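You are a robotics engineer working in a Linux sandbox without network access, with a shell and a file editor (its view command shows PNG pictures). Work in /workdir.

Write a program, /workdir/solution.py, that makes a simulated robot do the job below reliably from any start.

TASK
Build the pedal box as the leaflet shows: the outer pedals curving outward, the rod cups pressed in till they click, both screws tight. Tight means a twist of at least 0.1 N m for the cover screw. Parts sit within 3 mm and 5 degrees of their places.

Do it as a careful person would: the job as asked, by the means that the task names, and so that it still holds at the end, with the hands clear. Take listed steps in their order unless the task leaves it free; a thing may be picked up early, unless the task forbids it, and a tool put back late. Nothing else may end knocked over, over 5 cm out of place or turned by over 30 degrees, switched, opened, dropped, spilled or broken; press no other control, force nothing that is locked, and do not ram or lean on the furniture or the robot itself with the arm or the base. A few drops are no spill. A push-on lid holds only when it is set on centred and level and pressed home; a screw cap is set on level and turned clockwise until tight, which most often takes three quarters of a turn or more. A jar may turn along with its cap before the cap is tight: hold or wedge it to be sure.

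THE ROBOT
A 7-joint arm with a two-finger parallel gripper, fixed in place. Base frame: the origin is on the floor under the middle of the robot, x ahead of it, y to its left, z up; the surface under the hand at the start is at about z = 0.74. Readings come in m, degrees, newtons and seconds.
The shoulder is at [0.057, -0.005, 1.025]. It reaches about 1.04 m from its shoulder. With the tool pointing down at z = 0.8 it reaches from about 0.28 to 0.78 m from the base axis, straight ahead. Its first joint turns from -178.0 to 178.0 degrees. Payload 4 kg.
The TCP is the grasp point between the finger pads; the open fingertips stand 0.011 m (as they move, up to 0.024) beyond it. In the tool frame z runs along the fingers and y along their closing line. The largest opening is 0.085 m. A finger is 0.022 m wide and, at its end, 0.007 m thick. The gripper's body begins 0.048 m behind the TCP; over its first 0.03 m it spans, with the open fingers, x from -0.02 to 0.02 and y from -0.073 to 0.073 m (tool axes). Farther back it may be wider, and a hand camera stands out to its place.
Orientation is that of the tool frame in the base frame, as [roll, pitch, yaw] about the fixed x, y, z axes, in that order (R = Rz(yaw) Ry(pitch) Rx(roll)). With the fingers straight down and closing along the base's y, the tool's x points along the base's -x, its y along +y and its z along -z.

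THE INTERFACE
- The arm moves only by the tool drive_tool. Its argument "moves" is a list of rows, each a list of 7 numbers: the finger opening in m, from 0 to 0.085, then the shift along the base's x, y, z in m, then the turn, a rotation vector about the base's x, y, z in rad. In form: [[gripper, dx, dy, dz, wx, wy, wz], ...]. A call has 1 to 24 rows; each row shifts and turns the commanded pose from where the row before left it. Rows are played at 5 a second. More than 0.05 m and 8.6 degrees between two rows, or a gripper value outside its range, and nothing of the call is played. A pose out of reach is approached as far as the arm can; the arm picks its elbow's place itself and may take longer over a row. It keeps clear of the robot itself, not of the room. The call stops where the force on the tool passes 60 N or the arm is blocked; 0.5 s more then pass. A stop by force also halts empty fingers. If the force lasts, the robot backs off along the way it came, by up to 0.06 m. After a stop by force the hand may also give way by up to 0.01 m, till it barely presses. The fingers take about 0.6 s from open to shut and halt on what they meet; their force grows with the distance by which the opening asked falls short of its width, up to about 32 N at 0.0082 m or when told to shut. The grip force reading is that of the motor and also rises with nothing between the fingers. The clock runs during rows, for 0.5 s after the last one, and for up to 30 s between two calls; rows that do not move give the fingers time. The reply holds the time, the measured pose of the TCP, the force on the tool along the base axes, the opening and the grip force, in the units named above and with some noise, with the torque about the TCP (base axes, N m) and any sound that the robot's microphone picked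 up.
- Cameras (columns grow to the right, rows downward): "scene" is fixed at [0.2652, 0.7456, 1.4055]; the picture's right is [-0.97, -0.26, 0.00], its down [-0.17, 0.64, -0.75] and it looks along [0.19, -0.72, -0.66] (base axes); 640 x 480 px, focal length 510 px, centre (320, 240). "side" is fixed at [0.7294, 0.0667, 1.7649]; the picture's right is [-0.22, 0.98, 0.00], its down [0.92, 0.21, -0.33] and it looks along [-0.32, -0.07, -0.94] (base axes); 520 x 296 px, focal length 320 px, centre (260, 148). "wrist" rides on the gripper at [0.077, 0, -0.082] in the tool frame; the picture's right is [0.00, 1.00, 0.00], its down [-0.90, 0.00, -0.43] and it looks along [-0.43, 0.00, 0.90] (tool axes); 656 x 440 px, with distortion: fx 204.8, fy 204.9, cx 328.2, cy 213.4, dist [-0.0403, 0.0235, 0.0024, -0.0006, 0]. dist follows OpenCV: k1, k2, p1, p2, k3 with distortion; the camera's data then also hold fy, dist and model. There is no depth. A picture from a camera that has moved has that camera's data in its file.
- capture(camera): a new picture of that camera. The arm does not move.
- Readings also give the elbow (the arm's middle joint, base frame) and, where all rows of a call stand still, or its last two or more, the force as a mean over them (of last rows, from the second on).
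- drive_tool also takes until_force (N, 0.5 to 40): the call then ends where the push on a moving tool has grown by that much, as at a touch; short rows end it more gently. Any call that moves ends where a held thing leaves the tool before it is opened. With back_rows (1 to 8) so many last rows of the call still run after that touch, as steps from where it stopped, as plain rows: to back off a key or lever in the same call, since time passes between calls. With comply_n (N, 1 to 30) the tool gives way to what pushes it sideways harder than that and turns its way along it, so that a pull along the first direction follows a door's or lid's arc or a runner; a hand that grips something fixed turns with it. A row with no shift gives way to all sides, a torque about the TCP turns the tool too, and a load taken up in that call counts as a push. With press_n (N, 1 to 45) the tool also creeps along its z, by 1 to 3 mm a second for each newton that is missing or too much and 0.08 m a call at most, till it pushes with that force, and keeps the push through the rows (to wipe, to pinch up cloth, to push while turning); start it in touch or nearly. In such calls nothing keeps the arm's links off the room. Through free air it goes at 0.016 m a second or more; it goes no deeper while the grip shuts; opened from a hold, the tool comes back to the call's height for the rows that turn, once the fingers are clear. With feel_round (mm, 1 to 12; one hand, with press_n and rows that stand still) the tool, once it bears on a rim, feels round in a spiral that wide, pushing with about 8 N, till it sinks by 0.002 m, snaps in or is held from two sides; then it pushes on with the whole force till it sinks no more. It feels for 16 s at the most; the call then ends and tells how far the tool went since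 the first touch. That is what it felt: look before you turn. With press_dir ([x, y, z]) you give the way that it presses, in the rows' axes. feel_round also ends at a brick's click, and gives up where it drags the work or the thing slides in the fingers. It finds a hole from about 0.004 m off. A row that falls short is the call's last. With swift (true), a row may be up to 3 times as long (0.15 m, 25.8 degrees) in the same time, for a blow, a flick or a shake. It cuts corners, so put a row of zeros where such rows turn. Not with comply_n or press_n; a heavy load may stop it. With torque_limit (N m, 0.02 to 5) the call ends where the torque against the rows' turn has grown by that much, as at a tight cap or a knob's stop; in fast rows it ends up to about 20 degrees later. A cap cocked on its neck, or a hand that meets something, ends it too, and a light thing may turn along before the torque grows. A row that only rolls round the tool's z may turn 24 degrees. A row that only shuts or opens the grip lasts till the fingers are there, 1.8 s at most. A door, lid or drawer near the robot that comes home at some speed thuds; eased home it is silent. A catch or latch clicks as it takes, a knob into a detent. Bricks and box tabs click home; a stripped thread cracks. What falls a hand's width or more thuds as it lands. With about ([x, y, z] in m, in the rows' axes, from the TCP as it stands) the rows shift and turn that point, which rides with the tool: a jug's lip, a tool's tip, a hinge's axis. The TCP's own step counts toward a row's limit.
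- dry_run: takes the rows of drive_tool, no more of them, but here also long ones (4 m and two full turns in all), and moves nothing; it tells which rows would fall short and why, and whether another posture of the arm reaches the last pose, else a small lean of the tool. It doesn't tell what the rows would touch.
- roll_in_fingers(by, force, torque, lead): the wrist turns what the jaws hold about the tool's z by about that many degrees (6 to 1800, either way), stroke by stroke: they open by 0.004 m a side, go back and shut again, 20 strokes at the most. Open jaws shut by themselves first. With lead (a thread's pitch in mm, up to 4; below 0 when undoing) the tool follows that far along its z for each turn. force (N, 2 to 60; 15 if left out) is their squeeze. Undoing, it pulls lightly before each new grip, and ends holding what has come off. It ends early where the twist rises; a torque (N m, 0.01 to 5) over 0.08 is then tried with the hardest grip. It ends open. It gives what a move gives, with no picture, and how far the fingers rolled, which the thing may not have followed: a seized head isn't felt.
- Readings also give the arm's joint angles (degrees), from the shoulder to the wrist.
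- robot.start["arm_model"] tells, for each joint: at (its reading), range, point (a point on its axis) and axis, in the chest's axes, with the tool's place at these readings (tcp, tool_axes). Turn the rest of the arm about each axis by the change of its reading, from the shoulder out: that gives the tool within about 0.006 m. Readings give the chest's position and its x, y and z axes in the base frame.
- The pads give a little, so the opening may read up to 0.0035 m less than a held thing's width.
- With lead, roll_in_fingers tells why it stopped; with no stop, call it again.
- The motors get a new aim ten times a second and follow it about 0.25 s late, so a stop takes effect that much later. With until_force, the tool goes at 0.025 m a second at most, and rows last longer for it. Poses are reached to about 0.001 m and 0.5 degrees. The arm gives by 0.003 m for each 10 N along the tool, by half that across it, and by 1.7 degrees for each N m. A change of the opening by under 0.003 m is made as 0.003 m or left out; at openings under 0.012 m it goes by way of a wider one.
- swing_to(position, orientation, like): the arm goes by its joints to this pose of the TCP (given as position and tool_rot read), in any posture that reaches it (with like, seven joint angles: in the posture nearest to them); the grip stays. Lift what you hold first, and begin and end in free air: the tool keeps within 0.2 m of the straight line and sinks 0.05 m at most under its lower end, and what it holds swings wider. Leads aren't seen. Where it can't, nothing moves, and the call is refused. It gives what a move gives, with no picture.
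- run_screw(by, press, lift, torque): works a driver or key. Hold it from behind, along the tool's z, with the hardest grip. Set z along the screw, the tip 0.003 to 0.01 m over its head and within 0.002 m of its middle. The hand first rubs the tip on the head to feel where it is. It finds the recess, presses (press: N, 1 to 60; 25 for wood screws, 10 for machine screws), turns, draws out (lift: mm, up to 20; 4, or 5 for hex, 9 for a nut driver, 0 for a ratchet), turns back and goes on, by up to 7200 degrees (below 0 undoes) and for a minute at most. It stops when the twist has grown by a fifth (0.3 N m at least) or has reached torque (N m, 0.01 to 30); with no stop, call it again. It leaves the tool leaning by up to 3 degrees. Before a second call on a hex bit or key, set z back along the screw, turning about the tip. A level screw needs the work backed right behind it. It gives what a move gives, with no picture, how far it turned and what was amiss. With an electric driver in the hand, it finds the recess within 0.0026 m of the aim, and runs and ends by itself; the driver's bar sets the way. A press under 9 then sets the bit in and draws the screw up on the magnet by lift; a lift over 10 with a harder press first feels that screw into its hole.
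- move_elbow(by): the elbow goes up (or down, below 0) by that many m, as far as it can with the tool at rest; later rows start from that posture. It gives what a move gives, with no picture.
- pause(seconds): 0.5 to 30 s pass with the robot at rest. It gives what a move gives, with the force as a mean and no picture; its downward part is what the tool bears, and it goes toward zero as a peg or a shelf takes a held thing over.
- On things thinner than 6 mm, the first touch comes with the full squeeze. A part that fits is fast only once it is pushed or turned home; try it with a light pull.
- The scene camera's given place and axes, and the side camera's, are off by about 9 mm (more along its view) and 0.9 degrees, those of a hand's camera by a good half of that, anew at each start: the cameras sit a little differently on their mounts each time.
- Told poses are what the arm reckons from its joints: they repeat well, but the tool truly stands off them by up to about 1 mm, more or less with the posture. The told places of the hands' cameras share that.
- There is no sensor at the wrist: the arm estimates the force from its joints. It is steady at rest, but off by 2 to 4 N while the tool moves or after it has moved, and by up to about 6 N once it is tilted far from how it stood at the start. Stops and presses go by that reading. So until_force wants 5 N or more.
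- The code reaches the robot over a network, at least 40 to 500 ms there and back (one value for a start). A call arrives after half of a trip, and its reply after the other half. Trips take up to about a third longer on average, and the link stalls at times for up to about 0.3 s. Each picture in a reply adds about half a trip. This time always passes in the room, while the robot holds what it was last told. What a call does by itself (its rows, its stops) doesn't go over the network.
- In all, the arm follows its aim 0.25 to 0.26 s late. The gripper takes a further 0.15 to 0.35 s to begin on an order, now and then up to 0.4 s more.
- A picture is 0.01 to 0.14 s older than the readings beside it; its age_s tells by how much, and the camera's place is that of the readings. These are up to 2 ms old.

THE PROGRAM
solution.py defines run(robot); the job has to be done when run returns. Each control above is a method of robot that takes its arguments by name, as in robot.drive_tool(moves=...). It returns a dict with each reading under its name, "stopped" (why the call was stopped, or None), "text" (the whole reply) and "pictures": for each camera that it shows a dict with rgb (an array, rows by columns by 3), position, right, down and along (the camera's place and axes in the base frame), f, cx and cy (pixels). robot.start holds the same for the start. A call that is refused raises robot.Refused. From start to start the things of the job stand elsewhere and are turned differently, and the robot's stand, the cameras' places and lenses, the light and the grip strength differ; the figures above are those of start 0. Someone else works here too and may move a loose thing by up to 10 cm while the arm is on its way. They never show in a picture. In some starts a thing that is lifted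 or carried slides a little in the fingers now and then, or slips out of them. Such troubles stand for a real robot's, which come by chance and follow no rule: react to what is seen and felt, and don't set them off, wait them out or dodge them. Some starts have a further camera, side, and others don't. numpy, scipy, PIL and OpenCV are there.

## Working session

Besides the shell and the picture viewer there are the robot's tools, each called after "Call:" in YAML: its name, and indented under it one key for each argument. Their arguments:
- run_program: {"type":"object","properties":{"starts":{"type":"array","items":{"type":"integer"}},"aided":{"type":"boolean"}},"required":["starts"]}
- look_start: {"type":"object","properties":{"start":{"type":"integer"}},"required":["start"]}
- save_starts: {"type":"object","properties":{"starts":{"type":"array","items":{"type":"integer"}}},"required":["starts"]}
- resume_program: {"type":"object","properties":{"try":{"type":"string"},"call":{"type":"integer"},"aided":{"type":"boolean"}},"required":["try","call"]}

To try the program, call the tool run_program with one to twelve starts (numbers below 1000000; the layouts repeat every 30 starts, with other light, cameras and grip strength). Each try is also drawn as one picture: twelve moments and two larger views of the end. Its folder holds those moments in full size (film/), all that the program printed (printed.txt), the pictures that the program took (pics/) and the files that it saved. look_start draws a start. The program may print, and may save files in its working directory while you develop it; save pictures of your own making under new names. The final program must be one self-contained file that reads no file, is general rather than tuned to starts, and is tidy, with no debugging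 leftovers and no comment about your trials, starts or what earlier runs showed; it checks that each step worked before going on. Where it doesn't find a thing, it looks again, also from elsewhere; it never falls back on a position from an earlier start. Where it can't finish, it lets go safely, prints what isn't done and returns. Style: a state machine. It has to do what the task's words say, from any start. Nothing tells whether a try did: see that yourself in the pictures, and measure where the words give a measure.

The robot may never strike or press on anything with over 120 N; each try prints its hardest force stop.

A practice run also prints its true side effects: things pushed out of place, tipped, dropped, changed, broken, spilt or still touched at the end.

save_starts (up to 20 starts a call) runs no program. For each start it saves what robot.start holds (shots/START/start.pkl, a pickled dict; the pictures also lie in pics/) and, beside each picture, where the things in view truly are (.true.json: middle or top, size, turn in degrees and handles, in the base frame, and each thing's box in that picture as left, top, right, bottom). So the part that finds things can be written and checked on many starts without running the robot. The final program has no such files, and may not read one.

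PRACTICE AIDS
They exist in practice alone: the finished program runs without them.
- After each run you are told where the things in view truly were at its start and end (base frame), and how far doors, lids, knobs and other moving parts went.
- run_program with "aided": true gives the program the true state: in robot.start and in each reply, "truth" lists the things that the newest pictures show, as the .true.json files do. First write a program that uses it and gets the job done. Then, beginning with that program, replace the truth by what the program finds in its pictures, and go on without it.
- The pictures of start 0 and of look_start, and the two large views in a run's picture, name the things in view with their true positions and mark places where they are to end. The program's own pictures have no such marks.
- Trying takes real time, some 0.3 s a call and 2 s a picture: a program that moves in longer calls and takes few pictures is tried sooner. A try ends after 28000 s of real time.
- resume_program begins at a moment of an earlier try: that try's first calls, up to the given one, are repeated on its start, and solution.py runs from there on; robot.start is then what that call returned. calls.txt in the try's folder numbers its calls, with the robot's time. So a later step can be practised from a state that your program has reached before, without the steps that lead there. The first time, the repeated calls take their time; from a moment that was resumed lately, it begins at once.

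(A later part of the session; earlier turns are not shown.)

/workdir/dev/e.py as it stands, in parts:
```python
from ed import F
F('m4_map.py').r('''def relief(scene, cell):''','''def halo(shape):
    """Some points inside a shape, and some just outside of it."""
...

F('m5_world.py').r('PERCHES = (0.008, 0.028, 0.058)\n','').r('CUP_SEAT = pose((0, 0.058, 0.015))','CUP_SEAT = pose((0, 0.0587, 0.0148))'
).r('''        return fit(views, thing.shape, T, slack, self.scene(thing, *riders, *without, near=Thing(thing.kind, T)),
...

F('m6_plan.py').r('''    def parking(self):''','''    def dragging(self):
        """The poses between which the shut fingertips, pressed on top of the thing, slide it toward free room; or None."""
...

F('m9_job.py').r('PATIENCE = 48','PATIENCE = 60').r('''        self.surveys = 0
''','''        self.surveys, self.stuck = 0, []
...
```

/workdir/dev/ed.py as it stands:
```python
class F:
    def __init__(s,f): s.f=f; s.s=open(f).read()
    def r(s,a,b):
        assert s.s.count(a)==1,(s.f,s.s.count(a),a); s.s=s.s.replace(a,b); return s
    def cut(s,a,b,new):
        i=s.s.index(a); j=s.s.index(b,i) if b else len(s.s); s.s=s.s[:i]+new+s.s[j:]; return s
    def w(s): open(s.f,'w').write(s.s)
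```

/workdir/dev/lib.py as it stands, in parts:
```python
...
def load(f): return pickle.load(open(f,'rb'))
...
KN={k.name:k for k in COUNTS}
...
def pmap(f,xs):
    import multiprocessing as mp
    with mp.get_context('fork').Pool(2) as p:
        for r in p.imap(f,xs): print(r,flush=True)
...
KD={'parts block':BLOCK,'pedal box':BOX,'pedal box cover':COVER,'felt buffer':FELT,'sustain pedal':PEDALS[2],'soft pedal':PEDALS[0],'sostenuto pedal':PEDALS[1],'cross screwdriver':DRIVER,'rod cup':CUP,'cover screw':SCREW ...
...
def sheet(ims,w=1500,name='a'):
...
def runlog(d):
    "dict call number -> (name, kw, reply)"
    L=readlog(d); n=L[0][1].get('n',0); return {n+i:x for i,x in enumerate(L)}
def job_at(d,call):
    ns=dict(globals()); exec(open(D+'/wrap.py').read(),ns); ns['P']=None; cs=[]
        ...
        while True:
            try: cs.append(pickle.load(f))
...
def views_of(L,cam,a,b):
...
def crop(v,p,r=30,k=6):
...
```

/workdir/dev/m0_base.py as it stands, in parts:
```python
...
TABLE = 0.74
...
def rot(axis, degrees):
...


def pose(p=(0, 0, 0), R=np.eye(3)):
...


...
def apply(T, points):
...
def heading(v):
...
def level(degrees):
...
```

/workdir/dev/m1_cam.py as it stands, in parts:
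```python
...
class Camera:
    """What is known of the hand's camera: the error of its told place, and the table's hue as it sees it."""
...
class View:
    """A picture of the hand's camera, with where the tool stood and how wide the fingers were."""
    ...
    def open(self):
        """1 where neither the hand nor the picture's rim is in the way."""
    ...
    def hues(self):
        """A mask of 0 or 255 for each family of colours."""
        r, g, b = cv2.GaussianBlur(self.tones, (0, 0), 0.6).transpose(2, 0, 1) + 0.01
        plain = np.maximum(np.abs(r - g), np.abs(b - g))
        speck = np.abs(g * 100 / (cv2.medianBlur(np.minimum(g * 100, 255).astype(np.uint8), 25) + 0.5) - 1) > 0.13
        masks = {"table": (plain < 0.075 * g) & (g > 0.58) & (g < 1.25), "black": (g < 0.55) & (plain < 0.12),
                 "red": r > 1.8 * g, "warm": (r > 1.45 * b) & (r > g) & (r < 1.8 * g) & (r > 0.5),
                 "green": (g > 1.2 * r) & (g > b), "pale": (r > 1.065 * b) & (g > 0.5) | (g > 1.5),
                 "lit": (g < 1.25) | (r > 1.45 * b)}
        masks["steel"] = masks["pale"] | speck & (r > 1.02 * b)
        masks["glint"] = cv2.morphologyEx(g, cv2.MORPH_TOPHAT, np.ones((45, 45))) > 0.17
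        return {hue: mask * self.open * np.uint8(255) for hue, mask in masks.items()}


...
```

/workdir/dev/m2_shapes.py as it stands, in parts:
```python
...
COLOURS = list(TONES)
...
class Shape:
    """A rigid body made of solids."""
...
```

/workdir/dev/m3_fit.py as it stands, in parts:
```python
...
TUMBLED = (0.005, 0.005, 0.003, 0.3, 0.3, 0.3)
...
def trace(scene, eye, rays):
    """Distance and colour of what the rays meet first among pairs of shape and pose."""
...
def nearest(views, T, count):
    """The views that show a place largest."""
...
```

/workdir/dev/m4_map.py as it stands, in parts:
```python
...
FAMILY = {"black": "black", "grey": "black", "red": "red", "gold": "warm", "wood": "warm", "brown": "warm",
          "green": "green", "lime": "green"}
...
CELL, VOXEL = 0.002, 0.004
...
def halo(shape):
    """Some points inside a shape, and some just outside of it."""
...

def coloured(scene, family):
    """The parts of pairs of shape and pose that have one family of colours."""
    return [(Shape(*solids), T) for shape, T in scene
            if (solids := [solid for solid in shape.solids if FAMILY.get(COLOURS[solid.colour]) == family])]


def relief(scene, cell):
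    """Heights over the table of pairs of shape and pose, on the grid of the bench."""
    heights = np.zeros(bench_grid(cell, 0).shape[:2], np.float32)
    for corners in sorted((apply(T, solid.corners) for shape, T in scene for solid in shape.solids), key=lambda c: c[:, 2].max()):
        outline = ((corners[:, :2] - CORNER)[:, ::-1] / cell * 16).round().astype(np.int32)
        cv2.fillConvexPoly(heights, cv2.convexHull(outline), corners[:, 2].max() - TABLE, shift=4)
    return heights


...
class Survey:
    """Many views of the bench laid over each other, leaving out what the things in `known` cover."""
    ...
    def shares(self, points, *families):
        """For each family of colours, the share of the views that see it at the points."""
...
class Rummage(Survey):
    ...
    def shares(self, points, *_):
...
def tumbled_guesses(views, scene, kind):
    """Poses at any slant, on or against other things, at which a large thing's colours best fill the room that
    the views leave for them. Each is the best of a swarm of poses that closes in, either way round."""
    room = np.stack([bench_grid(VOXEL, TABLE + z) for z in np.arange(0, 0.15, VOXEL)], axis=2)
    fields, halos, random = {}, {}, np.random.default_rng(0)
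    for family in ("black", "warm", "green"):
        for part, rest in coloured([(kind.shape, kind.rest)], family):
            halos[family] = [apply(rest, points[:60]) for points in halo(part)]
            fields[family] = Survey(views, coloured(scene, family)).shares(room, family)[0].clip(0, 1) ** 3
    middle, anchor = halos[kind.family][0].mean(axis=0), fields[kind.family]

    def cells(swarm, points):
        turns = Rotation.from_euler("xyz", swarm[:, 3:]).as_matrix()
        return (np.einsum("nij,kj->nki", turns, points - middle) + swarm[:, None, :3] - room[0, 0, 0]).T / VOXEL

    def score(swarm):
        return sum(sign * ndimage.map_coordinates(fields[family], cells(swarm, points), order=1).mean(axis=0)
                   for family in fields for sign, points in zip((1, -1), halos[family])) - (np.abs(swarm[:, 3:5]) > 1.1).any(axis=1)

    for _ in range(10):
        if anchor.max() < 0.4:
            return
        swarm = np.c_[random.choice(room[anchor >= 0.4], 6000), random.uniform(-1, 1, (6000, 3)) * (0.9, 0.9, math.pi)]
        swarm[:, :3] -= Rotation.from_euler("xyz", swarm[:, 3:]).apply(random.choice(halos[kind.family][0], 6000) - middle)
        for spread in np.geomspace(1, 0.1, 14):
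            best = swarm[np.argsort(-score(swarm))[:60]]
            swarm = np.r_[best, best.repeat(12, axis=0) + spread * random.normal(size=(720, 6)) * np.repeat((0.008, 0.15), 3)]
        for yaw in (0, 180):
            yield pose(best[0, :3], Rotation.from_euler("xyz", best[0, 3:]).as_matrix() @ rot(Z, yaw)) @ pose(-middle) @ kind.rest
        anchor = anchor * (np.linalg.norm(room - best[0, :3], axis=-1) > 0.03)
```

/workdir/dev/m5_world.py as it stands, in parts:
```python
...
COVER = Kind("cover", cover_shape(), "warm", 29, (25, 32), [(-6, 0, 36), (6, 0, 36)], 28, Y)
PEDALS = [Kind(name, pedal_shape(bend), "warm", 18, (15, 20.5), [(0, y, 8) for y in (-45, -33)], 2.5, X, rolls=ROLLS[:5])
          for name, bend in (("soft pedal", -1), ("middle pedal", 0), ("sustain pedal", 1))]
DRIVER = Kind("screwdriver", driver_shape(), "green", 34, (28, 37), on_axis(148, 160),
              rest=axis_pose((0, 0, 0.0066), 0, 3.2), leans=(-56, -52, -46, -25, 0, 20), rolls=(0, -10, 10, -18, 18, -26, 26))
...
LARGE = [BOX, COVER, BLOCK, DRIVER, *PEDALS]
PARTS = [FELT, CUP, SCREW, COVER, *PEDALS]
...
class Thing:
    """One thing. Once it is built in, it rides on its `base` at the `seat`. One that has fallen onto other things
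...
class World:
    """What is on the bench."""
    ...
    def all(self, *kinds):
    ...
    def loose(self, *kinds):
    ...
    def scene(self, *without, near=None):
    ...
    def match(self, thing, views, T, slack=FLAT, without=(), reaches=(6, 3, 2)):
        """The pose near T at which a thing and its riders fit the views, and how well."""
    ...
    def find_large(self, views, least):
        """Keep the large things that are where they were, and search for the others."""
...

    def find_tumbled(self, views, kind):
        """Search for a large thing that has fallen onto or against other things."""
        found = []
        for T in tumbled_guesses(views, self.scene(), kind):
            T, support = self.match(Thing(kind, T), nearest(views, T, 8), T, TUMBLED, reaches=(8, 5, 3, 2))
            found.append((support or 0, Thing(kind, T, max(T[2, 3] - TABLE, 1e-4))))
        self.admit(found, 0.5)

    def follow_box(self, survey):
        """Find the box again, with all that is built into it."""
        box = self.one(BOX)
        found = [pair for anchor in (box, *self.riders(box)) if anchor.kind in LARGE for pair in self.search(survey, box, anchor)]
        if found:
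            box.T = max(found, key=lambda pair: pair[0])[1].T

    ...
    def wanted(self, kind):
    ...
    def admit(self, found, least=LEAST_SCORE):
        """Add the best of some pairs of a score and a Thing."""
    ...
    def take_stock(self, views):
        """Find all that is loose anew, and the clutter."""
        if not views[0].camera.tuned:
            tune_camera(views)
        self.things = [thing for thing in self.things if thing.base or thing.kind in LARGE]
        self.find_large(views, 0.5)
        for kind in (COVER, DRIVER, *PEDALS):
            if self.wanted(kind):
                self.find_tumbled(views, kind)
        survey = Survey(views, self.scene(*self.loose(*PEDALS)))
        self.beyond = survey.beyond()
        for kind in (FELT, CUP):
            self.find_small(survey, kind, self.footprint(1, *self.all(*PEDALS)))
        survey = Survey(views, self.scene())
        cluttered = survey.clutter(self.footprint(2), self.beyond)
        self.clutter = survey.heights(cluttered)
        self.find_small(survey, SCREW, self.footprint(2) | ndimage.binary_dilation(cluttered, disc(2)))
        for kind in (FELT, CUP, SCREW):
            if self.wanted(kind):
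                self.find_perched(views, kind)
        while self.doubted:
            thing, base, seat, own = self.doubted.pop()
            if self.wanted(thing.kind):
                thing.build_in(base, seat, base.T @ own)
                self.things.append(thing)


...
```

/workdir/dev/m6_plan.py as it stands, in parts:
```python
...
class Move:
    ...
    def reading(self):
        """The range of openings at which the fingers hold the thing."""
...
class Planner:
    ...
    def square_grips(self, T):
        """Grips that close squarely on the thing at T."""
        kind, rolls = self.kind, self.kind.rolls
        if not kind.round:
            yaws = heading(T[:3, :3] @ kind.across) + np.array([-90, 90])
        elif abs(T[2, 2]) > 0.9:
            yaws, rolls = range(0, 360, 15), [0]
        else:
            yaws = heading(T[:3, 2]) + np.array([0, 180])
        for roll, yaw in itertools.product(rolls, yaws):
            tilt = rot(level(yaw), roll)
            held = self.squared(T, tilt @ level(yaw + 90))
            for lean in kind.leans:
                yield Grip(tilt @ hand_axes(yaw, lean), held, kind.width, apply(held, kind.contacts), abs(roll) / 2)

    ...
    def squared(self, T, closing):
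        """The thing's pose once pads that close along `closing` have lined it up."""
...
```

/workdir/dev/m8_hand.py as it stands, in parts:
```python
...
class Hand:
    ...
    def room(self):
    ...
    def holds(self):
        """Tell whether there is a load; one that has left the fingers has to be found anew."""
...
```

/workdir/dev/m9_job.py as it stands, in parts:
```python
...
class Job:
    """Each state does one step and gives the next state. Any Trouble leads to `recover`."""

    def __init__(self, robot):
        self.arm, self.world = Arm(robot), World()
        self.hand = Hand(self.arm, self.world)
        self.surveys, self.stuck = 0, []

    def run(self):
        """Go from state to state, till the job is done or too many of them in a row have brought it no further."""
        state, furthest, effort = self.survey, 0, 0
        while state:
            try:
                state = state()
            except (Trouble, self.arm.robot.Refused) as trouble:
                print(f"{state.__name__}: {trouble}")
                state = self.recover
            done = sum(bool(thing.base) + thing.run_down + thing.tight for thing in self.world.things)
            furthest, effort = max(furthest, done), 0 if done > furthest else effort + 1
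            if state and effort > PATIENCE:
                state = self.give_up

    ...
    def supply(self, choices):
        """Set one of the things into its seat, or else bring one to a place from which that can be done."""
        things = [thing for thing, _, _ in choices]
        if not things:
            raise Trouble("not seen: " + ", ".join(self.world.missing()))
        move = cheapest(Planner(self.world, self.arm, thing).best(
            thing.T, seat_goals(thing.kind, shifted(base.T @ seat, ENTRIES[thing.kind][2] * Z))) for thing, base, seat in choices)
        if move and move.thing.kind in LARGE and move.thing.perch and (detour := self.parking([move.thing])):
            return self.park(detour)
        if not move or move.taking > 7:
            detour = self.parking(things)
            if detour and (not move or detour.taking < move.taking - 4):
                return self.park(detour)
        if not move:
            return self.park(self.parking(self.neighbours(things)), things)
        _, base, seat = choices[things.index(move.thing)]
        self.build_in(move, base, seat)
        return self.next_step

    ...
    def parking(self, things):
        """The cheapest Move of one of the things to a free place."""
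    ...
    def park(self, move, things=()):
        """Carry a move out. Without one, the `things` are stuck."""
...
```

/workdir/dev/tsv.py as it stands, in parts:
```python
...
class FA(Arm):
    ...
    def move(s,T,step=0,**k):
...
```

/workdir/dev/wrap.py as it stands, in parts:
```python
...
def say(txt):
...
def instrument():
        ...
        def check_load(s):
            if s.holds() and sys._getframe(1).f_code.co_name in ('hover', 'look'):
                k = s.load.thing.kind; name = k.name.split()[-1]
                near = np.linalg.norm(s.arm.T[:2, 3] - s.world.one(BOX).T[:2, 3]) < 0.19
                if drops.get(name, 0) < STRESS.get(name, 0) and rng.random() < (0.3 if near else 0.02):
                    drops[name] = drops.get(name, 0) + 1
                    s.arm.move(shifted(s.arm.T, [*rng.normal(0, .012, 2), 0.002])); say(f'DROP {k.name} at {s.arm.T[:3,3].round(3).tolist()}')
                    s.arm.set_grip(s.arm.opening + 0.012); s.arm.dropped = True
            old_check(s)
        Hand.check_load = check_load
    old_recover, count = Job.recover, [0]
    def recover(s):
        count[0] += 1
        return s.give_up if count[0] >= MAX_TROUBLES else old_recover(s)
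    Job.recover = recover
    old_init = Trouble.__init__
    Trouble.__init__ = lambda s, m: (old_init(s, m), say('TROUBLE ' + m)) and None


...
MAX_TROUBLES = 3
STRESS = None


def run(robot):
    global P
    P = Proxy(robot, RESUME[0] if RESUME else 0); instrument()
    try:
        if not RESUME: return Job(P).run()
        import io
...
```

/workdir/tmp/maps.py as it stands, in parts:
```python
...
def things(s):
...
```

```bash
cd /workdir/dev; for s in 146 147 148 150 151; do echo == $s; grep -E 'DROP|TROUBLE|TAKE.*(pedal|cover)|confirm|stock' ../runs/037_start$s/trace.txt | awk '/DROP/{f=1} f' | cut -c1-105 | head -$([ $s = 147 ] && echo 36 || echo 14); done; cat > v.py <<'E'
from lib import *
ims=[]
for s,name in ((146,'sustain pedal'),(147,'pedal box cover'),(148,'sostenuto pedal'),(150,'soft pedal'),(151,'soft pedal')):
    R=f'037_start{s}'; L=runlog(R); j=job_at(R,99999); N=max(L); V=views_of(L,j.arm.camera,N-90,N)
    c=[t for v in V for t in v.truth if t['name']==name][-1]; print(c)
    V=nearest(V,pose(c['centre']),2)
    ims+=[crop(v,c['centre'],130,1) for v in V]
sheet([cv2.resize(i,None,fx=1.2,fy=1.2) for i in ims],1600)
E
python v.py
```

```text
== 146
[239 433s] DROP soft pedal at [0.501, 0.006, 0.848]
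[240 434s] TROUBLE the soft pedal has slipped out of the fingers
[297 521s] stock missing [] cpu 104
[297 521s] TAKE sustain pedal at [0.521, 0.361, 0.747] (0,0,0) c1/2
[311 570s]   confirm True moved[0.0, 0.2, 0.0] up1.00 err[-2, 0, -1] tilt0
[332 608s] DROP sustain pedal at [0.494, 0.289, 0.862]
[333 610s] TROUBLE the sustain pedal has slipped out of the fingers
[393 705s] stock missing ['sustain pedal'] cpu 126
[454 826s] stock missing [] cpu 145
[454 826s] TAKE sustain pedal at [0.502, 0.261, 0.76] (192,0,0) c4/2
[464 861s]   confirm True moved[-1.3, -0.0, 1.0] up0.42 err[-8, 0, -1] tilt117
[472 875s] TROUBLE the fingers did not close on the sustain pedal
[531 968s] stock missing ['sustain pedal'] cpu 169
[591 1088s] stock missing ['sustain pedal'] cpu 190
== 147
[289 478s] DROP sustain pedal at [0.408, 0.156, 0.847]
[290 480s] TROUBLE the sustain pedal has slipped out of the fingers
[347 560s] stock missing ['sustain pedal'] cpu 111
[408 671s] stock missing [] cpu 130
[408 671s] TAKE sustain pedal at [0.407, 0.148, 0.775] (54,0,0) c16/3
[418 704s]   confirm True moved[-0.5, -0.7, -0.3] up0.97 err[-1, -2, -2] tilt14
[437 736s] TAKE middle pedal at [0.493, 0.402, 0.747] (180,0,0) c0/2
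[446 746s]   confirm True moved[0.4, -0.0, 0.0] up1.00 err[-1, 0, 0] tilt0
[464 772s] DROP middle pedal at [0.434, 0.191, 0.844]
[465 774s] TROUBLE the middle pedal has slipped out of the fingers
[524 855s] stock missing ['middle pedal'] cpu 152
[584 962s] stock missing ['middle pedal'] cpu 170
[584 962s] TAKE sustain pedal at [0.487, 0.469, 0.747] (180,0,0) c0/2
[594 995s]   confirm True moved[0.2, 0.1, 0.0] up1.00 err[2, -1, -1] tilt0
[629 1051s] TAKE soft pedal at [0.485, 0.555, 0.747] (186,0,0) c1/2
[640 1067s]   confirm True moved[0.0, 0.3, 0.0] up1.00 err[-1, 0, -1] tilt0
[673 1115s] TROUBLE not seen: middle pedal
[732 1196s] stock missing ['middle pedal'] cpu 191
[792 1301s] stock missing ['middle pedal'] cpu 211
[792 1301s] TROUBLE not seen: middle pedal
[853 1410s] stock missing [] cpu 232
[853 1410s] TAKE middle pedal at [0.428, 0.181, 0.775] (52,0,0) c6/2
[864 1448s]   confirm True moved[1.0, 1.6, 0.1] up1.00 err[-1, -1, 0] tilt0
[885 1484s] TAKE middle pedal at [0.454, 0.384, 0.747] (190,0,0) c0/2
[894 1493s]   confirm True moved[0.5, 0.2, 0.0] up1.00 err[2, 0, 0] tilt0
[939 1560s]   confirm True moved[0.3, -0.0, 0.0] up0.00 err[0, -1, 0] tilt90
[990 1641s]   confirm True moved[0.3, 0.1, 0.0] up0.00 err[0, 0, 0] tilt90
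[1038 1715s]   confirm True moved[-0.2, 0.2, 0.0] up0.00 err[0, 0, 0] tilt90
[1074 1768s] TAKE cover at [0.505, -0.031, 0.768] (200,0,0) c0/0
[1085 1780s]   confirm True moved[-0.4, -0.1, -0.0] up1.00 err[0, 0, 0] tilt0
[1102 1811s] DROP cover at [0.438, 0.362, 0.873]
[1103 1812s] TROUBLE the cover has slipped out of the fingers
[1164 1899s] stock missing [] cpu 269
[1164 1899s] TAKE cover at [0.463, 0.387, 0.786] (148,0,0) c0/2
[1178 1942s]   confirm True moved[0.1, -0.1, -0.3] up0.93 err[0, -1, -1] tilt22
[1188 1958s] TROUBLE the fingers did not close on the cover
== 148
[299 466s] DROP middle pedal at [0.477, 0.207, 0.846]
[300 467s] TROUBLE the middle pedal has slipped out of the fingers
[359 545s] stock missing [] cpu 107
[359 545s] TAKE middle pedal at [0.488, 0.2, 0.747] (272,0,0) c4/2
[372 577s]   confirm True moved[0.3, -0.3, 0.0] up1.00 err[0, -1, 0] tilt0
[392 623s] DROP middle pedal at [0.673, 0.218, 0.846]
[393 624s] TROUBLE the middle pedal has slipped out of the fingers
[454 705s] stock missing ['middle pedal'] cpu 127
[514 810s] stock missing ['middle pedal'] cpu 145
[514 810s] TAKE sustain pedal at [0.571, 0.361, 0.747] (180,0,0) c0/2
[525 844s]   confirm True moved[-0.2, 0.3, 0.0] up1.00 err[-2, -1, -1] tilt0
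[556 885s] TAKE soft pedal at [0.594, 0.44, 0.747] (177,0,0) c0/2
[565 897s]   confirm True moved[-0.3, -0.1, 0.0] up1.00 err[-1, -1, -1] tilt0
[585 924s] TROUBLE the hand was stopped short of its aim (stopped in row 4: the force on the tool changed
== 150
[275 430s] DROP sustain pedal at [0.544, -0.116, 0.863]
[276 431s] TROUBLE the sustain pedal has slipped out of the fingers
[334 513s] stock missing ['sustain pedal'] cpu 112
[395 621s] stock missing ['sustain pedal'] cpu 131
[395 621s] TAKE soft pedal at [0.411, 0.36, 0.747] (174,0,0) c0/4
[407 655s]   confirm True moved[-0.1, -0.1, 0.0] up1.00 err[-1, 1, -1] tilt0
[430 691s] DROP soft pedal at [0.349, -0.081, 0.844]
[431 692s] TROUBLE the soft pedal has slipped out of the fingers
[491 777s] stock missing ['soft pedal', 'sustain pedal'] cpu 161
[551 892s] stock missing ['soft pedal'] cpu 191
[551 892s] TAKE sustain pedal at [0.556, -0.127, 0.785] (103,0,0) c1/3
[564 937s]   confirm True moved[-0.4, -0.4, 0.0] up0.95 err[1, -1, -1] tilt18
[583 968s] TAKE sustain pedal at [0.451, 0.245, 0.747] (150,0,0) c0/2
[592 978s]   confirm True moved[1.0, 0.3, 0.0] up1.00 err[2, 0, -1] tilt0
== 151
[270 525s] DROP sustain pedal at [0.553, 0.117, 0.847]
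[271 527s] TROUBLE the sustain pedal has slipped out of the fingers
[330 631s] stock missing ['sustain pedal'] cpu 110
[391 761s] stock missing ['sustain pedal'] cpu 129
[391 761s] TAKE soft pedal at [0.544, 0.425, 0.747] (180,0,0) c0/2
[401 798s]   confirm True moved[-0.1, 0.2, 0.0] up1.00 err[-1, 0, -1] tilt0
[413 822s] DROP soft pedal at [0.416, 0.129, 0.846]
[414 824s] TROUBLE the soft pedal has slipped out of the fingers
[474 928s] stock missing ['soft pedal', 'sustain pedal'] cpu 160
[534 1067s] stock missing ['soft pedal'] cpu 191
[534 1067s] TAKE sustain pedal at [0.559, 0.108, 0.783] (190,0,0) c1/2
[547 1120s]   confirm True moved[-1.1, -0.6, -0.3] up0.94 err[0, 0, -1] tilt18
[566 1157s] TAKE sustain pedal at [0.547, 0.307, 0.747] (160,0,0) c0/2
[575 1170s]   confirm True moved[-0.3, 0.6, 0.0] up1.00 err[-1, 1, -1] tilt0
{'name': 'sustain pedal', 'centre': [0.641, 0.194, 0.774], 'size': [0.053, 0.246, 0.015], 'yaw': -92.0, 'tilt': 180, 'foot_top_z': [0.767, 0.782]}
{'name': 'pedal box cover', 'centre': [0.465, 0.379, 0.788], 'size': [0.268, 0.11, 0.056], 'yaw': 143.0, 'tilt': 24, 'foot_top_z': [0.74, 0.836]}
{'name': 'sostenuto pedal', 'centre': [0.668, 0.214, 0.788], 'size': [0.042, 0.246, 0.015], 'yaw': -86.0, 'tilt': 10, 'foot_top_z': [0.76, 0.816]}
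{'name': 'soft pedal', 'centre': [0.343, -0.092, 0.781], 'size': [0.053, 0.246, 0.015], 'yaw': 12.0, 'tilt': 16, 'foot_top_z': [0.74, 0.822]}
{'name': 'soft pedal', 'centre': [0.406, 0.128, 0.794], 'size': [0.053, 0.246, 0.015], 'yaw': -86.0, 'tilt': 9, 'foot_top_z': [0.772, 0.815]}
```

View /workdir/tmp/a.png

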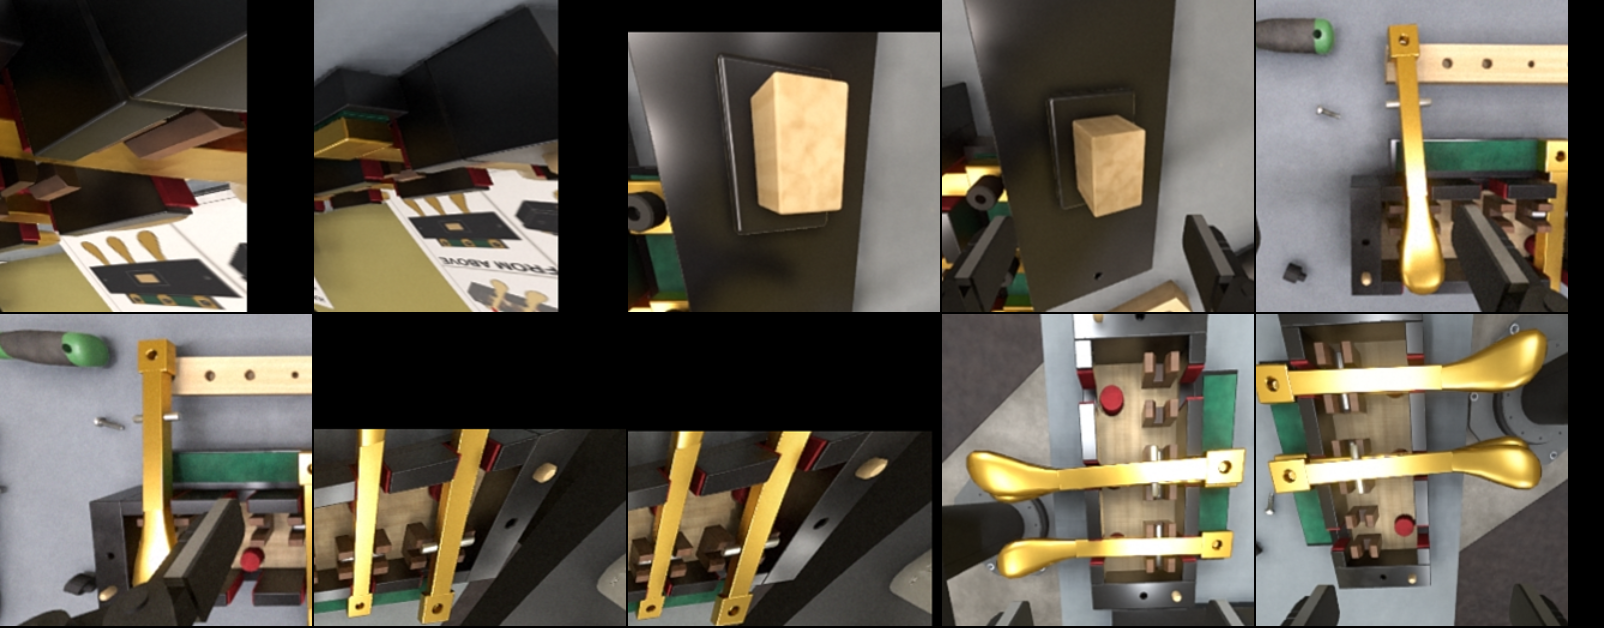

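```bash
cd /workdir/dev; cat > mktum.py <<'E'
"mktum.py RUNGLOB: cache surveys in which a large thing is tumbled"
from lib import *
import re
def one(d):
    R=os.path.basename(d); L=runlog(R); out=[]; seen={}
    for n in [int(x) for x in re.findall(r'\[(\d+) \d+s\] stock',open(d+'/trace.txt').read())]:
        j=job_at(R,n-1); V=views_of(L,j.arm.camera,n-62,n)[-17:]
        ts={t['name']:t for v in V for t in v.truth if KD.get(t['name']) in (COVER,DRIVER,*PEDALS)}
        w=j.world; based=[t.kind for t in w.things if t.base]
        odd={k:t for k,t in ts.items() if KD[k] not in based and t['centre'][2]>.74 and t['centre'][2]>{COVER:.771,DRIVER:.757}.get(KD[k],.751)}
        key=str([(k,t['centre']) for k,t in odd.items()]); seen[key]=seen.get(key,0)+1
        if not odd or seen[key]>3: continue
        w.things=[t for t in w.things if (t.base or t.kind in LARGE) and t.kind not in [KD[k] for k in odd]]; w.find_large(V,.5)
        pickle.dump(([(t.kind.name,t.T) for t in w.things],odd,(j.arm.camera.correction,j.arm.camera.hue),[(L[v.n][2]['pictures']['wrist'],v.tool,v.opening) for v in V]),open(f'../tmp/tum_{R[:3]}_{R[9:]}_{n}.pkl','wb'))
        out.append(n)
    return R,out
pmap(one,[d for g in sys.argv[1:] for d in sorted(glob.glob('../runs/'+g))])
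E
python mktum.py '037*' 034_start137 035_start142
cat > tum.py <<'E'
from lib import *
import lib
def case(f):
    th,odd,cal,vs=load(f); cam=Camera(); cam.correction,cam.hue=cal; cam.tuned=True
    w=World(); w.things=[Thing(KN[n],T) for n,T in th]; return w,odd,[View(cam,*v) for v in vs]
TC={COVER:(0,0,.028),PEDALS[0]:(-.0055,-.05,.0075),PEDALS[1]:(0,-.05,.007),PEDALS[2]:(.0055,-.05,.0075),DRIVER:(0,0,.102)}
def one(f):
    w,odd,V=case(f); o=os.path.basename(f)[4:-4]
    for k,t in odd.items():
        kind=KD[k]; t0=time.time(); lib.DEBUG=[]
        if not w.wanted(kind): o+=f' | {k[:7]} flat'; continue
        w.find_tumbled(V,kind); c=[(s,np.linalg.norm(m-t['centre'])<.009) for n,s,m in lib.DEBUG]
        o+=f" | {k[:7]} t{t['tilt']} {'ok' if w.all(kind) and np.linalg.norm(apply(w.one(kind).T,TC[kind])-t['centre'])<.005 else 'WRONG' if w.all(kind) else 'MISS'} {max([s for s,g in c if g]+[0]):.2f}x{sum(g and s>.5 for s,g in c)}/{max([s for s,g in c if not g]+[0]):.2f} {time.time()-t0:.0f}s"
    return o
if __name__=='__main__': pmap(one,sorted(glob.glob('../tmp/tum_'+(sys.argv[1] if sys.argv[1:] else '')+'*')))
E
python tum.py
```

```text
('037_start146', [297, 393, 454, 531, 591])
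('037_start147', [347, 408, 524, 584, 732, 1164, 1247, 1333, 1419, 1499, 1585, 1669, 1756, 1842, 1927, 2012, 2095, 2175, 2235, 2320, 2405])
('037_start148', [454, 514, 654, 714])
('037_start149', [331, 447, 508])
('037_start150', [334, 395, 491, 551, 724, 784, 845])
('037_start151', [330, 391, 474, 534, 665, 725, 786])
('034_start137', [1182, 1242, 1303, 1718, 1827, 1936, 2051, 2158])
('035_start142', [1132, 1193, 1254])
034_137_1182 | cross s t93 ok 0.72x7/0.30 15s
034_137_1242 | cross s t93 ok 0.73x3/0.23 15s
034_137_1303 | cross s t93 ok 0.68x5/0.20 14s
034_137_1718 | cross s t96 ok 0.65x8/0.33 14s
034_137_1827 | cross s t94 ok 0.69x10/0.20 13s
034_137_1936 | cross s t95 MISS 0.43x0/0.36 13s
034_137_2051 | cross s t96 ok 0.69x10/0.21 13s
034_137_2158 | cross s t96 ok 0.72x1/0.24 13s
035_142_1132 | cross s t65 ok 0.79x10/0.21 12s
035_142_1193 | cross s t65 ok 0.78x10/0.24 11s
035_142_1254 | cross s t65 ok 0.77x10/0.24 11s
037_146_297 | soft pe t19 ok 0.74x2/0.40 8s
037_146_393 | soft pe t19 WRONG 0.35x0/0.54 8s | sustain t117 MISS 0.00x0/0.36 8s
037_146_454 | soft pe t19 WRONG 0.00x0/0.77 8s | sustain t117 MISS 0.00x0/0.38 7s
037_146_531 | soft pe flat
037_146_591 | soft pe flat
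037_147_1164 | pedal b t22 ok 0.80x7/0.14 13s
037_147_1247 | pedal b t23 ok 0.85x8/0.12 12s
037_147_1333 | pedal b t23 ok 0.85x10/0.31 12s
037_147_1419 | pedal b t24 ok 0.84x9/0.14 13s
037_147_1499 | pedal b t24 ok 0.85x12/0.11 12s
037_147_1585 | pedal b t23 ok 0.84x5/0.11 13s
037_147_1669 | pedal b t24 ok 0.85x6/0.16 12s
037_147_1756 | pedal b t24 ok 0.84x9/0.19 13s
037_147_1842 | pedal b t24 ok 0.85x6/0.14 12s
037_147_1927 | pedal b t24 ok 0.87x8/0.14 12s
037_147_2012 | pedal b t24 ok 0.87x6/0.18 12s
037_147_2095 | pedal b t24 ok 0.87x6/0.16 12s
037_147_2175 | pedal b t24 ok 0.87x10/0.14 13s
037_147_2235 | pedal b t24 ok 0.85x6/0.16 12s
037_147_2320 | pedal b t24 ok 0.89x6/0.16 12s
037_147_2405 | pedal b t24 ok 0.87x6/0.16 12s
037_147_347 | sustain t14 MISS 0.49x0/0.43 8s
037_147_408 | sustain t14 ok 0.78x1/0.40 7s
037_147_524 | sostenu t1 MISS 0.00x0/0.40 7s
037_147_584 | sostenu t1 MISS 0.00x0/0.38 7s
037_147_732 | sostenu t0 MISS 0.00x0/0.47 7s
037_148_454 | sostenu t36 MISS 0.00x0/0.36 7s
037_148_514 | sostenu t36 MISS 0.00x0/0.37 7s
037_148_654 | sostenu t10 MISS 0.00x0/0.34 7s
037_148_714 | sostenu t10 MISS 0.00x0/0.34 7s
037_149_331 | soft pe t14 ok 0.68x1/0.38 8s
037_149_447 | soft pe t23 MISS 0.00x0/0.37 8s
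037_149_508 | soft pe t23 MISS 0.00x0/0.40 7s
037_150_334 | sustain t18 MISS 0.00x0/0.33 8s
037_150_395 | sustain t18 MISS 0.00x0/0.35 7s
037_150_491 | soft pe t16 MISS 0.00x0/0.39 8s | sustain t18 MISS 0.00x0/0.33 7s
037_150_551 | soft pe t16 MISS 0.00x0/0.38 8s | sustain t18 MISS 0.00x0/0.39 7s
037_150_724 | soft pe t16 MISS 0.00x0/0.39 8s
037_150_784 | soft pe t16 MISS 0.00x0/0.46 7s
037_150_845 | soft pe t16 MISS 0.43x0/0.41 7s
037_151_330 | sustain t19 MISS 0.00x0/0.35 7s
037_151_391 | sustain t19 MISS 0.39x0/0.40 7s
037_151_474 | soft pe t10 MISS 0.00x0/0.44 8s | sustain t18 MISS 0.00x0/0.42 8s
037_151_534 | soft pe t10 MISS 0.00x0/0.50 8s | sustain t18 ok 0.82x3/0.37 7s
037_151_665 | soft pe t9 MISS 0.00x0/0.40 7s
037_151_725 | soft pe t9 MISS 0.00x0/0.41 7s
037_151_786 | soft pe t9 MISS 0.00x0/0.35 7s
```

```bash
cd /workdir/dev; cat > v.py <<'E'
from tum import *
ims=[]
for c in ('037_148_654','037_150_724','037_151_474','037_147_524'):
    w,odd,V=case(f'../tmp/tum_{c}.pkl'); t=list(odd.values())[0]
    v=nearest(V,pose(t['centre']),1)[0]; r,g,b=cv2.GaussianBlur(v.tones,(0,0),.6).transpose(2,0,1)+.01
    a=v.rgb[:,:,::-1].copy(); m=cv2.applyColorMap(np.uint8(np.clip((r/b-1)/2,0,1)*255),cv2.COLORMAP_TURBO)
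    ims+=[cv2.resize(i[:380],None,fx=.75,fy=.75) for i in (a,m)]
sheet(ims,2000)
E
python v.py
```

```text
(no output)
```

View /workdir/tmp/a.png

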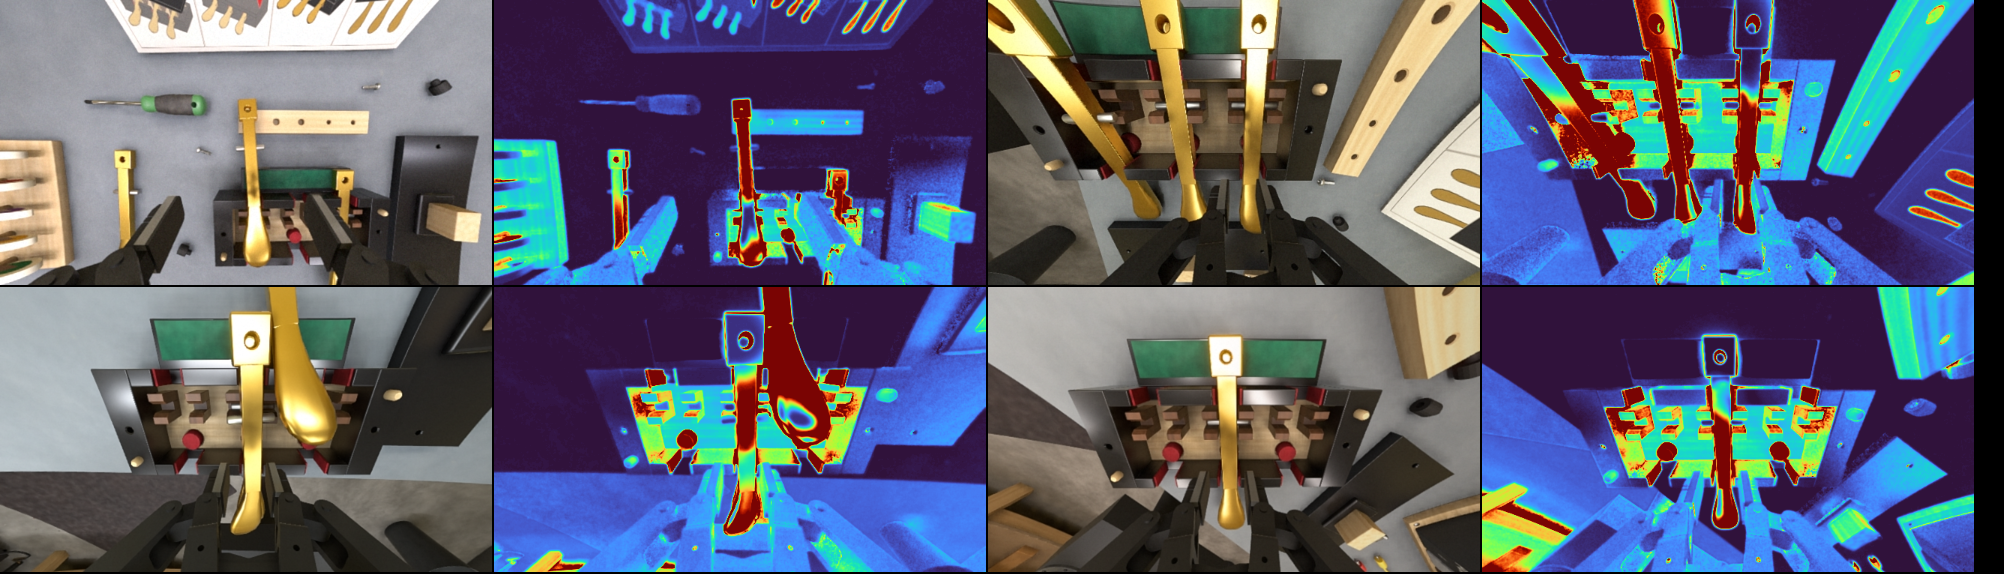

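```bash
cd /workdir/dev; cp m4_map.py ../tmp/m4_old.py; python - <<'E'
from ed import F
F('m1_cam.py').r('''        masks["steel"] =''','''        masks["brass"] = masks["warm"] & ((r > 2.3 * b) | (g > 1.25))
        masks["steel"] =''').w()
f=F('m4_map.py')
f.cut('def coloured(','def relief(','''def coloured(scene, hue):
    """The parts of pairs of shape and pose that show a hue; brass is told from wood here."""
    hues = {**FAMILY, "gold": "brass"}
    return [(Shape(*solids), T) for shape, T in scene
            if (solids := [solid for solid in shape.solids if hues.get(COLOURS[solid.colour]) == hue])]


''')
f.cut('''    for family in ("black", "warm", "green"):
        for part, rest''','''    def cells(''','''    for hue in ("black", "warm", "green", "brass"):
        for part, rest in coloured([(kind.shape, kind.rest)], hue):
            halos[hue] = [apply(rest, points[:60]) for points in halo(part)]
            fields[hue] = Survey(views, coloured(scene, hue)).shares(room, hue)[0].clip(0, 1) ** 3
            anchor, body = fields[hue], halos[hue][0]
    middle = body.mean(axis=0)

''')
f.r('''        return sum(sign * ndimage.map_coordinates(fields[family], cells(swarm, points), order=1).mean(axis=0)
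                   for family in fields for sign, points in zip((1, -1), halos[family]))''','''        return sum(sign * ndimage.map_coordinates(fields[hue], cells(swarm, points), order=1).mean(axis=0)
                   for hue in fields for sign, points in zip((1, -1), halos[hue]))''').r('random.choice(halos[kind.family][0], 6000)','random.choice(body, 6000)').w()
E
mkdir -p ../tmp/oldtum; mv ../tmp/tum_037_147_{13,14,15,16,17,18,19,20,21,22,23}??.pkl ../tmp/tum_034_137_{17,18,20}??.pkl ../tmp/tum_037_146_5??.pkl ../tmp/oldtum/;  python tum.py 037
```

```text
037_146_297 | soft pe t19 ok 0.74x3/0.40 8s
037_146_393 | soft pe t19 ok 0.74x3/0.50 10s | sustain t117 MISS 0.00x0/0.45 9s
037_146_454 | soft pe t19 ok 0.75x4/0.59 8s | sustain t117 MISS 0.00x0/0.48 8s
037_147_1164 | pedal b t22 ok 0.81x6/0.10 14s
037_147_1247 | pedal b t23 ok 0.84x6/0.17 13s
037_147_2405 | pedal b t24 ok 0.88x10/0.10 13s
037_147_347 | sustain t14 ok 0.76x9/0.36 9s
037_147_408 | sustain t14 ok 0.79x6/0.40 9s
037_147_524 | sostenu t1 ok 0.69x2/0.30 9s
037_147_584 | sostenu t1 ok 0.78x9/0.34 10s
037_147_732 | sostenu t0 ok 0.78x4/0.27 9s
037_148_454 | sostenu t36 ok 0.71x7/0.42 9s
037_148_514 | sostenu t36 ok 0.70x6/0.18 9s
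037_148_654 | sostenu t10 ok 0.79x8/0.00 9s
037_148_714 | sostenu t10 ok 0.73x7/0.42 10s
037_149_331 | soft pe t14 ok 0.69x2/0.37 9s
037_149_447 | soft pe t23 ok 0.62x4/0.44 10s
037_149_508 | soft pe t23 ok 0.75x5/0.51 9s
037_150_334 | sustain t18 ok 0.80x4/0.50 9s
037_150_395 | sustain t18 ok 0.79x3/0.55 9s
037_150_491 | soft pe t16 MISS 0.00x0/0.41 9s | sustain t18 ok 0.77x1/0.41 9s
037_150_551 | soft pe t16 ok 0.79x2/0.55 9s | sustain t18 ok 0.75x1/0.42 9s
037_150_724 | soft pe t16 MISS 0.49x0/0.45 9s
037_150_784 | soft pe t16 ok 0.52x1/0.42 9s
037_150_845 | soft pe t16 ok 0.82x3/0.61 9s
037_151_330 | sustain t19 ok 0.80x7/0.34 10s
037_151_391 | sustain t19 ok 0.81x6/0.45 10s
037_151_474 | soft pe t10 MISS 0.00x0/0.47 9s | sustain t18 ok 0.74x3/0.22 9s
037_151_534 | soft pe t10 MISS 0.00x0/0.50 9s | sustain t18 ok 0.81x5/0.45 9s
037_151_665 | soft pe t9 MISS 0.00x0/0.42 10s
037_151_725 | soft pe t9 MISS 0.00x0/0.50 9s
037_151_786 | soft pe t9 WRONG 0.00x0/0.51 10s
```

```bash
cd /workdir/dev; python - <<'E'
from ed import F
F('m5_world.py').cut('    def find_tumbled','    def follow_box','''    def find_tumbled(self, views, kinds):
        """Search for the large things of some kinds that have fallen onto or against other things."""
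        found = []
        for kind in filter(self.wanted, kinds):
            for T in tumbled_guesses(views, self.scene(), kind):
                for reaches in ((8, 5, 3), (5, 3, 2)):
                    T, support = self.match(Thing(kind, T), nearest(views, T, 8), T, TUMBLED, reaches=reaches)
                found.append((support or 0, Thing(kind, T, max(T[2, 3] - TABLE, 1e-4))))
        self.admit(found, 0.58)

''').r('''        for kind in (COVER, DRIVER, *PEDALS):
            if self.wanted(kind):
                self.find_tumbled(views, kind)
''','''        for kinds in ([COVER], [DRIVER], PEDALS):
            self.find_tumbled(views, kinds)
''').w()
F('tum.py').r('w.find_tumbled(V,kind)','w.find_tumbled(V,[kind])').w()
F('m4_map.py').r('''            fields[hue] = Survey(views, coloured(scene, hue)).shares(room, hue)[0].clip(0, 1) ** 3
''','''            above = room[..., 2] > TABLE + relief(coloured(scene, hue), VOXEL)[..., None]
            fields[hue] = Survey(views).shares(room, hue)[0].clip(0, 1) ** 3 * above
''').w()
E
python tum.py
```

```text
034_137_1182 | cross s t93 ok 0.70x1/0.17 17s
034_137_1242 | cross s t93 MISS 0.00x0/0.16 17s
034_137_1303 | cross s t93 ok 0.70x1/0.20 18s
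034_137_1936 | cross s t95 MISS 0.00x0/0.16 21s
034_137_2158 | cross s t96 ok 0.74x1/0.25 18s
035_142_1132 | cross s t65 ok 0.78x10/0.29 14s
035_142_1193 | cross s t65 ok 0.79x10/0.28 18s
035_142_1254 | cross s t65 ok 0.77x10/0.30 15s
037_146_297 | soft pe t19 ok 0.75x2/0.43 11s
037_146_393 | soft pe t19 ok 0.73x5/0.52 11s | sustain t117 MISS 0.00x0/0.45 11s
037_146_454 | soft pe t19 ok 0.75x3/0.58 11s | sustain t117 MISS 0.00x0/0.28 11s
037_147_1164 | pedal b t22 ok 0.80x10/0.13 16s
037_147_1247 | pedal b t23 ok 0.84x6/0.16 16s
037_147_2405 | pedal b t24 ok 0.87x8/0.21 16s
037_147_347 | sustain t14 ok 0.77x7/0.44 11s
037_147_408 | sustain t14 ok 0.79x7/0.42 11s
037_147_524 | sostenu t1 ok 0.80x2/0.31 10s
037_147_584 | sostenu t1 ok 0.79x5/0.59 11s
037_147_732 | sostenu t0 ok 0.77x4/0.20 10s
037_148_454 | sostenu t36 ok 0.71x9/0.12 11s
037_148_514 | sostenu t36 ok 0.71x9/0.00 11s
037_148_654 | sostenu t10 ok 0.80x5/0.12 12s
037_148_714 | sostenu t10 ok 0.74x5/0.65 12s
037_149_331 | soft pe t14 ok 0.68x1/0.35 11s
037_149_447 | soft pe t23 ok 0.63x1/0.43 11s
037_149_508 | soft pe t23 ok 0.76x4/0.52 12s
037_150_334 | sustain t18 ok 0.79x4/0.59 11s
037_150_395 | sustain t18 ok 0.78x1/0.50 11s
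037_150_491 | soft pe t16 MISS 0.34x0/0.47 11s | sustain t18 ok 0.78x1/0.40 10s
037_150_551 | soft pe t16 MISS 0.51x1/0.51 11s | sustain t18 ok 0.76x4/0.42 10s
037_150_724 | soft pe t16 ok 0.86x1/0.53 11s
037_150_784 | soft pe t16 MISS 0.00x0/0.50 12s
037_150_845 | soft pe t16 MISS 0.49x0/0.55 11s
037_151_330 | sustain t19 ok 0.80x4/0.36 11s
037_151_391 | sustain t19 ok 0.81x5/0.41 11s
037_151_474 | soft pe t10 MISS 0.71x2/0.54 12s | sustain t18 ok 0.75x4/0.29 11s
037_151_534 | soft pe t10 MISS 0.00x0/0.49 11s | sustain t18 ok 0.81x5/0.41 11s
037_151_665 | soft pe t9 MISS 0.79x4/0.44 11s
037_151_725 | soft pe t9 MISS 0.77x4/0.33 11s
037_151_786 | soft pe t9 MISS 0.77x4/0.54 11s
```

```bash
cd /workdir/dev; python - <<'E'
from ed import F
F('m4_map.py').r('''            above = room[..., 2] > TABLE + relief(coloured(scene, hue), VOXEL)[..., None]
            fields[hue] = Survey(views).shares(room, hue)[0].clip(0, 1) ** 3 * above
''','''            alike = coloured(scene, hue)
            fields[hue] = Survey(views, () if hue == "brass" else alike).shares(room, hue)[0].clip(0, 1) ** 3
            fields[hue] *= room[..., 2] > TABLE + relief(alike, VOXEL)[..., None] * (hue == "brass") - VOXEL
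''').w()
F('m5_world.py').r('''            alike, apart = (PEDALS, 0.03) if thing.kind in PEDALS else ([thing.kind], 0.012)
''','''            alike, apart = (PEDALS, 0.014 if thing.perch else 0.03) if thing.kind in PEDALS else ([thing.kind], 0.012)
''').w()
E
sed -i 's/ \* (hue == "brass") - VOXEL/ - VOXEL/' m4_map.py; python tum.py | awk '{printf "%s ", $1; for(i=2;i<=NF;i++) if($i ~ /^(ok|MISS|WRONG)$/) printf "%s %s ", $i, $(i+1); print ""}' | paste - - | column -t | cut -c1-200
```

```text
bash: column: command not found
```

```bash
cd /workdir/dev; python tum.py > ../tmp/tum.txt; grep -c ok ../tmp/tum.txt; grep -E 'MISS|WRONG|034' ../tmp/tum.txt
```

```text
37
034_137_1182 | cross s t93 ok 0.72x10/0.20 15s
034_137_1242 | cross s t93 ok 0.73x3/0.24 15s
034_137_1303 | cross s t93 ok 0.71x5/0.24 13s
034_137_1936 | cross s t95 ok 0.70x10/0.23 14s
034_137_2158 | cross s t96 ok 0.75x10/0.27 13s
037_146_297 | soft pe t19 MISS 0.51x1/0.53 9s
037_146_393 | soft pe t19 ok 0.74x3/0.56 9s | sustain t117 MISS 0.00x0/0.29 9s
037_146_454 | soft pe t19 ok 0.75x1/0.57 9s | sustain t117 MISS 0.00x0/0.19 9s
037_150_491 | soft pe t16 MISS 0.00x0/0.40 9s | sustain t18 ok 0.78x2/0.50 8s
037_150_724 | soft pe t16 MISS 0.00x0/0.62 9s
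037_150_784 | soft pe t16 MISS 0.52x1/0.52 10s
037_151_534 | soft pe t10 MISS 0.00x0/0.50 10s | sustain t18 ok 0.82x7/0.40 10s
```

```bash
cd /workdir/dev; python - <<'E'
from ed import F
F('m6_plan.py').cut('''        kind, rolls = self.kind, self.kind.rolls
        if not kind.round:''','''            held = self.squared(T, tilt''','''        kind, rolls, across = self.kind, self.kind.rolls, 0 * X
        if not kind.round:
            across = T[:3, :3] @ kind.across
            yaws = heading(across) + np.array([-90, 90])
        elif abs(T[2, 2]) > 0.9:
            yaws, rolls = range(0, 360, 15), [0]
        else:
            yaws = heading(T[:3, 2]) + np.array([0, 180])
        for roll, yaw in itertools.product(rolls, yaws):
            tilt = rot(level(yaw), roll + math.degrees(math.asin(across[2])) * np.sign(across @ level(yaw + 90)))
''').w()
F('m9_job.py').r('''        if move and move.thing.kind in LARGE and move.thing.perch and (detour := self.parking([move.thing])):
            return self.park(detour)
''','').r('''        things = [thing for thing, _, _ in choices]
        if not things:''','''        if detour := self.parking([thing for thing in self.world.loose(*PARTS) if thing.perch]):
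            return self.park(detour)
        things = [thing for thing, _, _ in choices]
        if not things:''').r('''        """Set one of the things into its seat, or else bring one to a place from which that can be done."""''','''        """Set one of the things into its seat, or else bring one to a place from which that can be done. What has
        fallen onto other things is cleared away first."""''').r('''            except (Trouble, self.arm.robot.Refused) as trouble:
''','''            except Exception as trouble:
''').r('Any Trouble leads to `recover`','Any trouble leads to `recover`').w()
F('wrap.py').r("if s.holds() and sys._getframe(1)","if s.load and not s.arm.dropped and s.arm.opening > s.load.reading[0] and sys._getframe(1)").r('''        return s.give_up if count[0] >= MAX_TROUBLES else old_recover(s)''','''        e = sys.exc_info()[1] or LAST[0]
        return s.give_up if count[0] >= MAX_TROUBLES or len(MSG) > 4 and len(set(MSG[-5:])) == 1 and 'slipped' not in MSG[-1] else old_recover(s)''').r("        e = sys.exc_info()[1] or LAST[0]\n","").r("(old_init(s, m), say('TROUBLE ' + m)) and None","(old_init(s, m), say('TROUBLE ' + m), MSG.append(m[:30])) and None").r("STRESS = None\n","""STRESS = None
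MSG = []
import builtins
def print(*a, **k):
    e = sys.exc_info()[1]
    if e is not None and not isinstance(e, (Trouble, P.Refused)) and 'file' not in k: builtins.print('BUG ' + traceback.format_exc()); say('BUG ' + traceback.format_exc())
    builtins.print(*[str(x)[:90] if 'file' not in k else x for x in a], **k)
""").w()
E
grep -n "suppress" m9_job.py; python sim.py 2>&1 | tail -32 | cut -c1-150
```

```text
78:            with contextlib.suppress(Trouble, self.arm.robot.Refused):
81:        with contextlib.suppress(Trouble, self.arm.robot.Refused):
multiprocessing.pool.RemoteTraceback: 
"""
Traceback (most recent call last):
  File "/workdir/dev/sim.py", line 33, in one
    while state: state=state()
                       ~~~~~^^
  File "/workdir/dev/m9_job.py", line 143, in return_driver
    self.hand.put_down(load.grip.held if goal is None else goal)
    ^^^^^^^^^^^^^^^^^^
AttributeError: 'H' object has no attribute 'put_down'
"""

The above exception was the direct cause of the following exception:

Traceback (most recent call last):
  File "/workdir/dev/sim.py", line 38, in <module>
    if __name__=='__main__': pmap(one,[int(a) for a in sys.argv[1:]] or range(30))
                             ~~~~^^^^^^^^^^^^^^^^^^^^^^^^^^^^^^^^^^^^^^^^^^^^^^^^^
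  File "/workdir/dev/lib.py", line 33, in pmap
    for r in p.imap(f,xs): print(r,flush=True)
             ~~~~~~^^^^^^
AttributeError: 'H' object has no attribute 'put_down'
```

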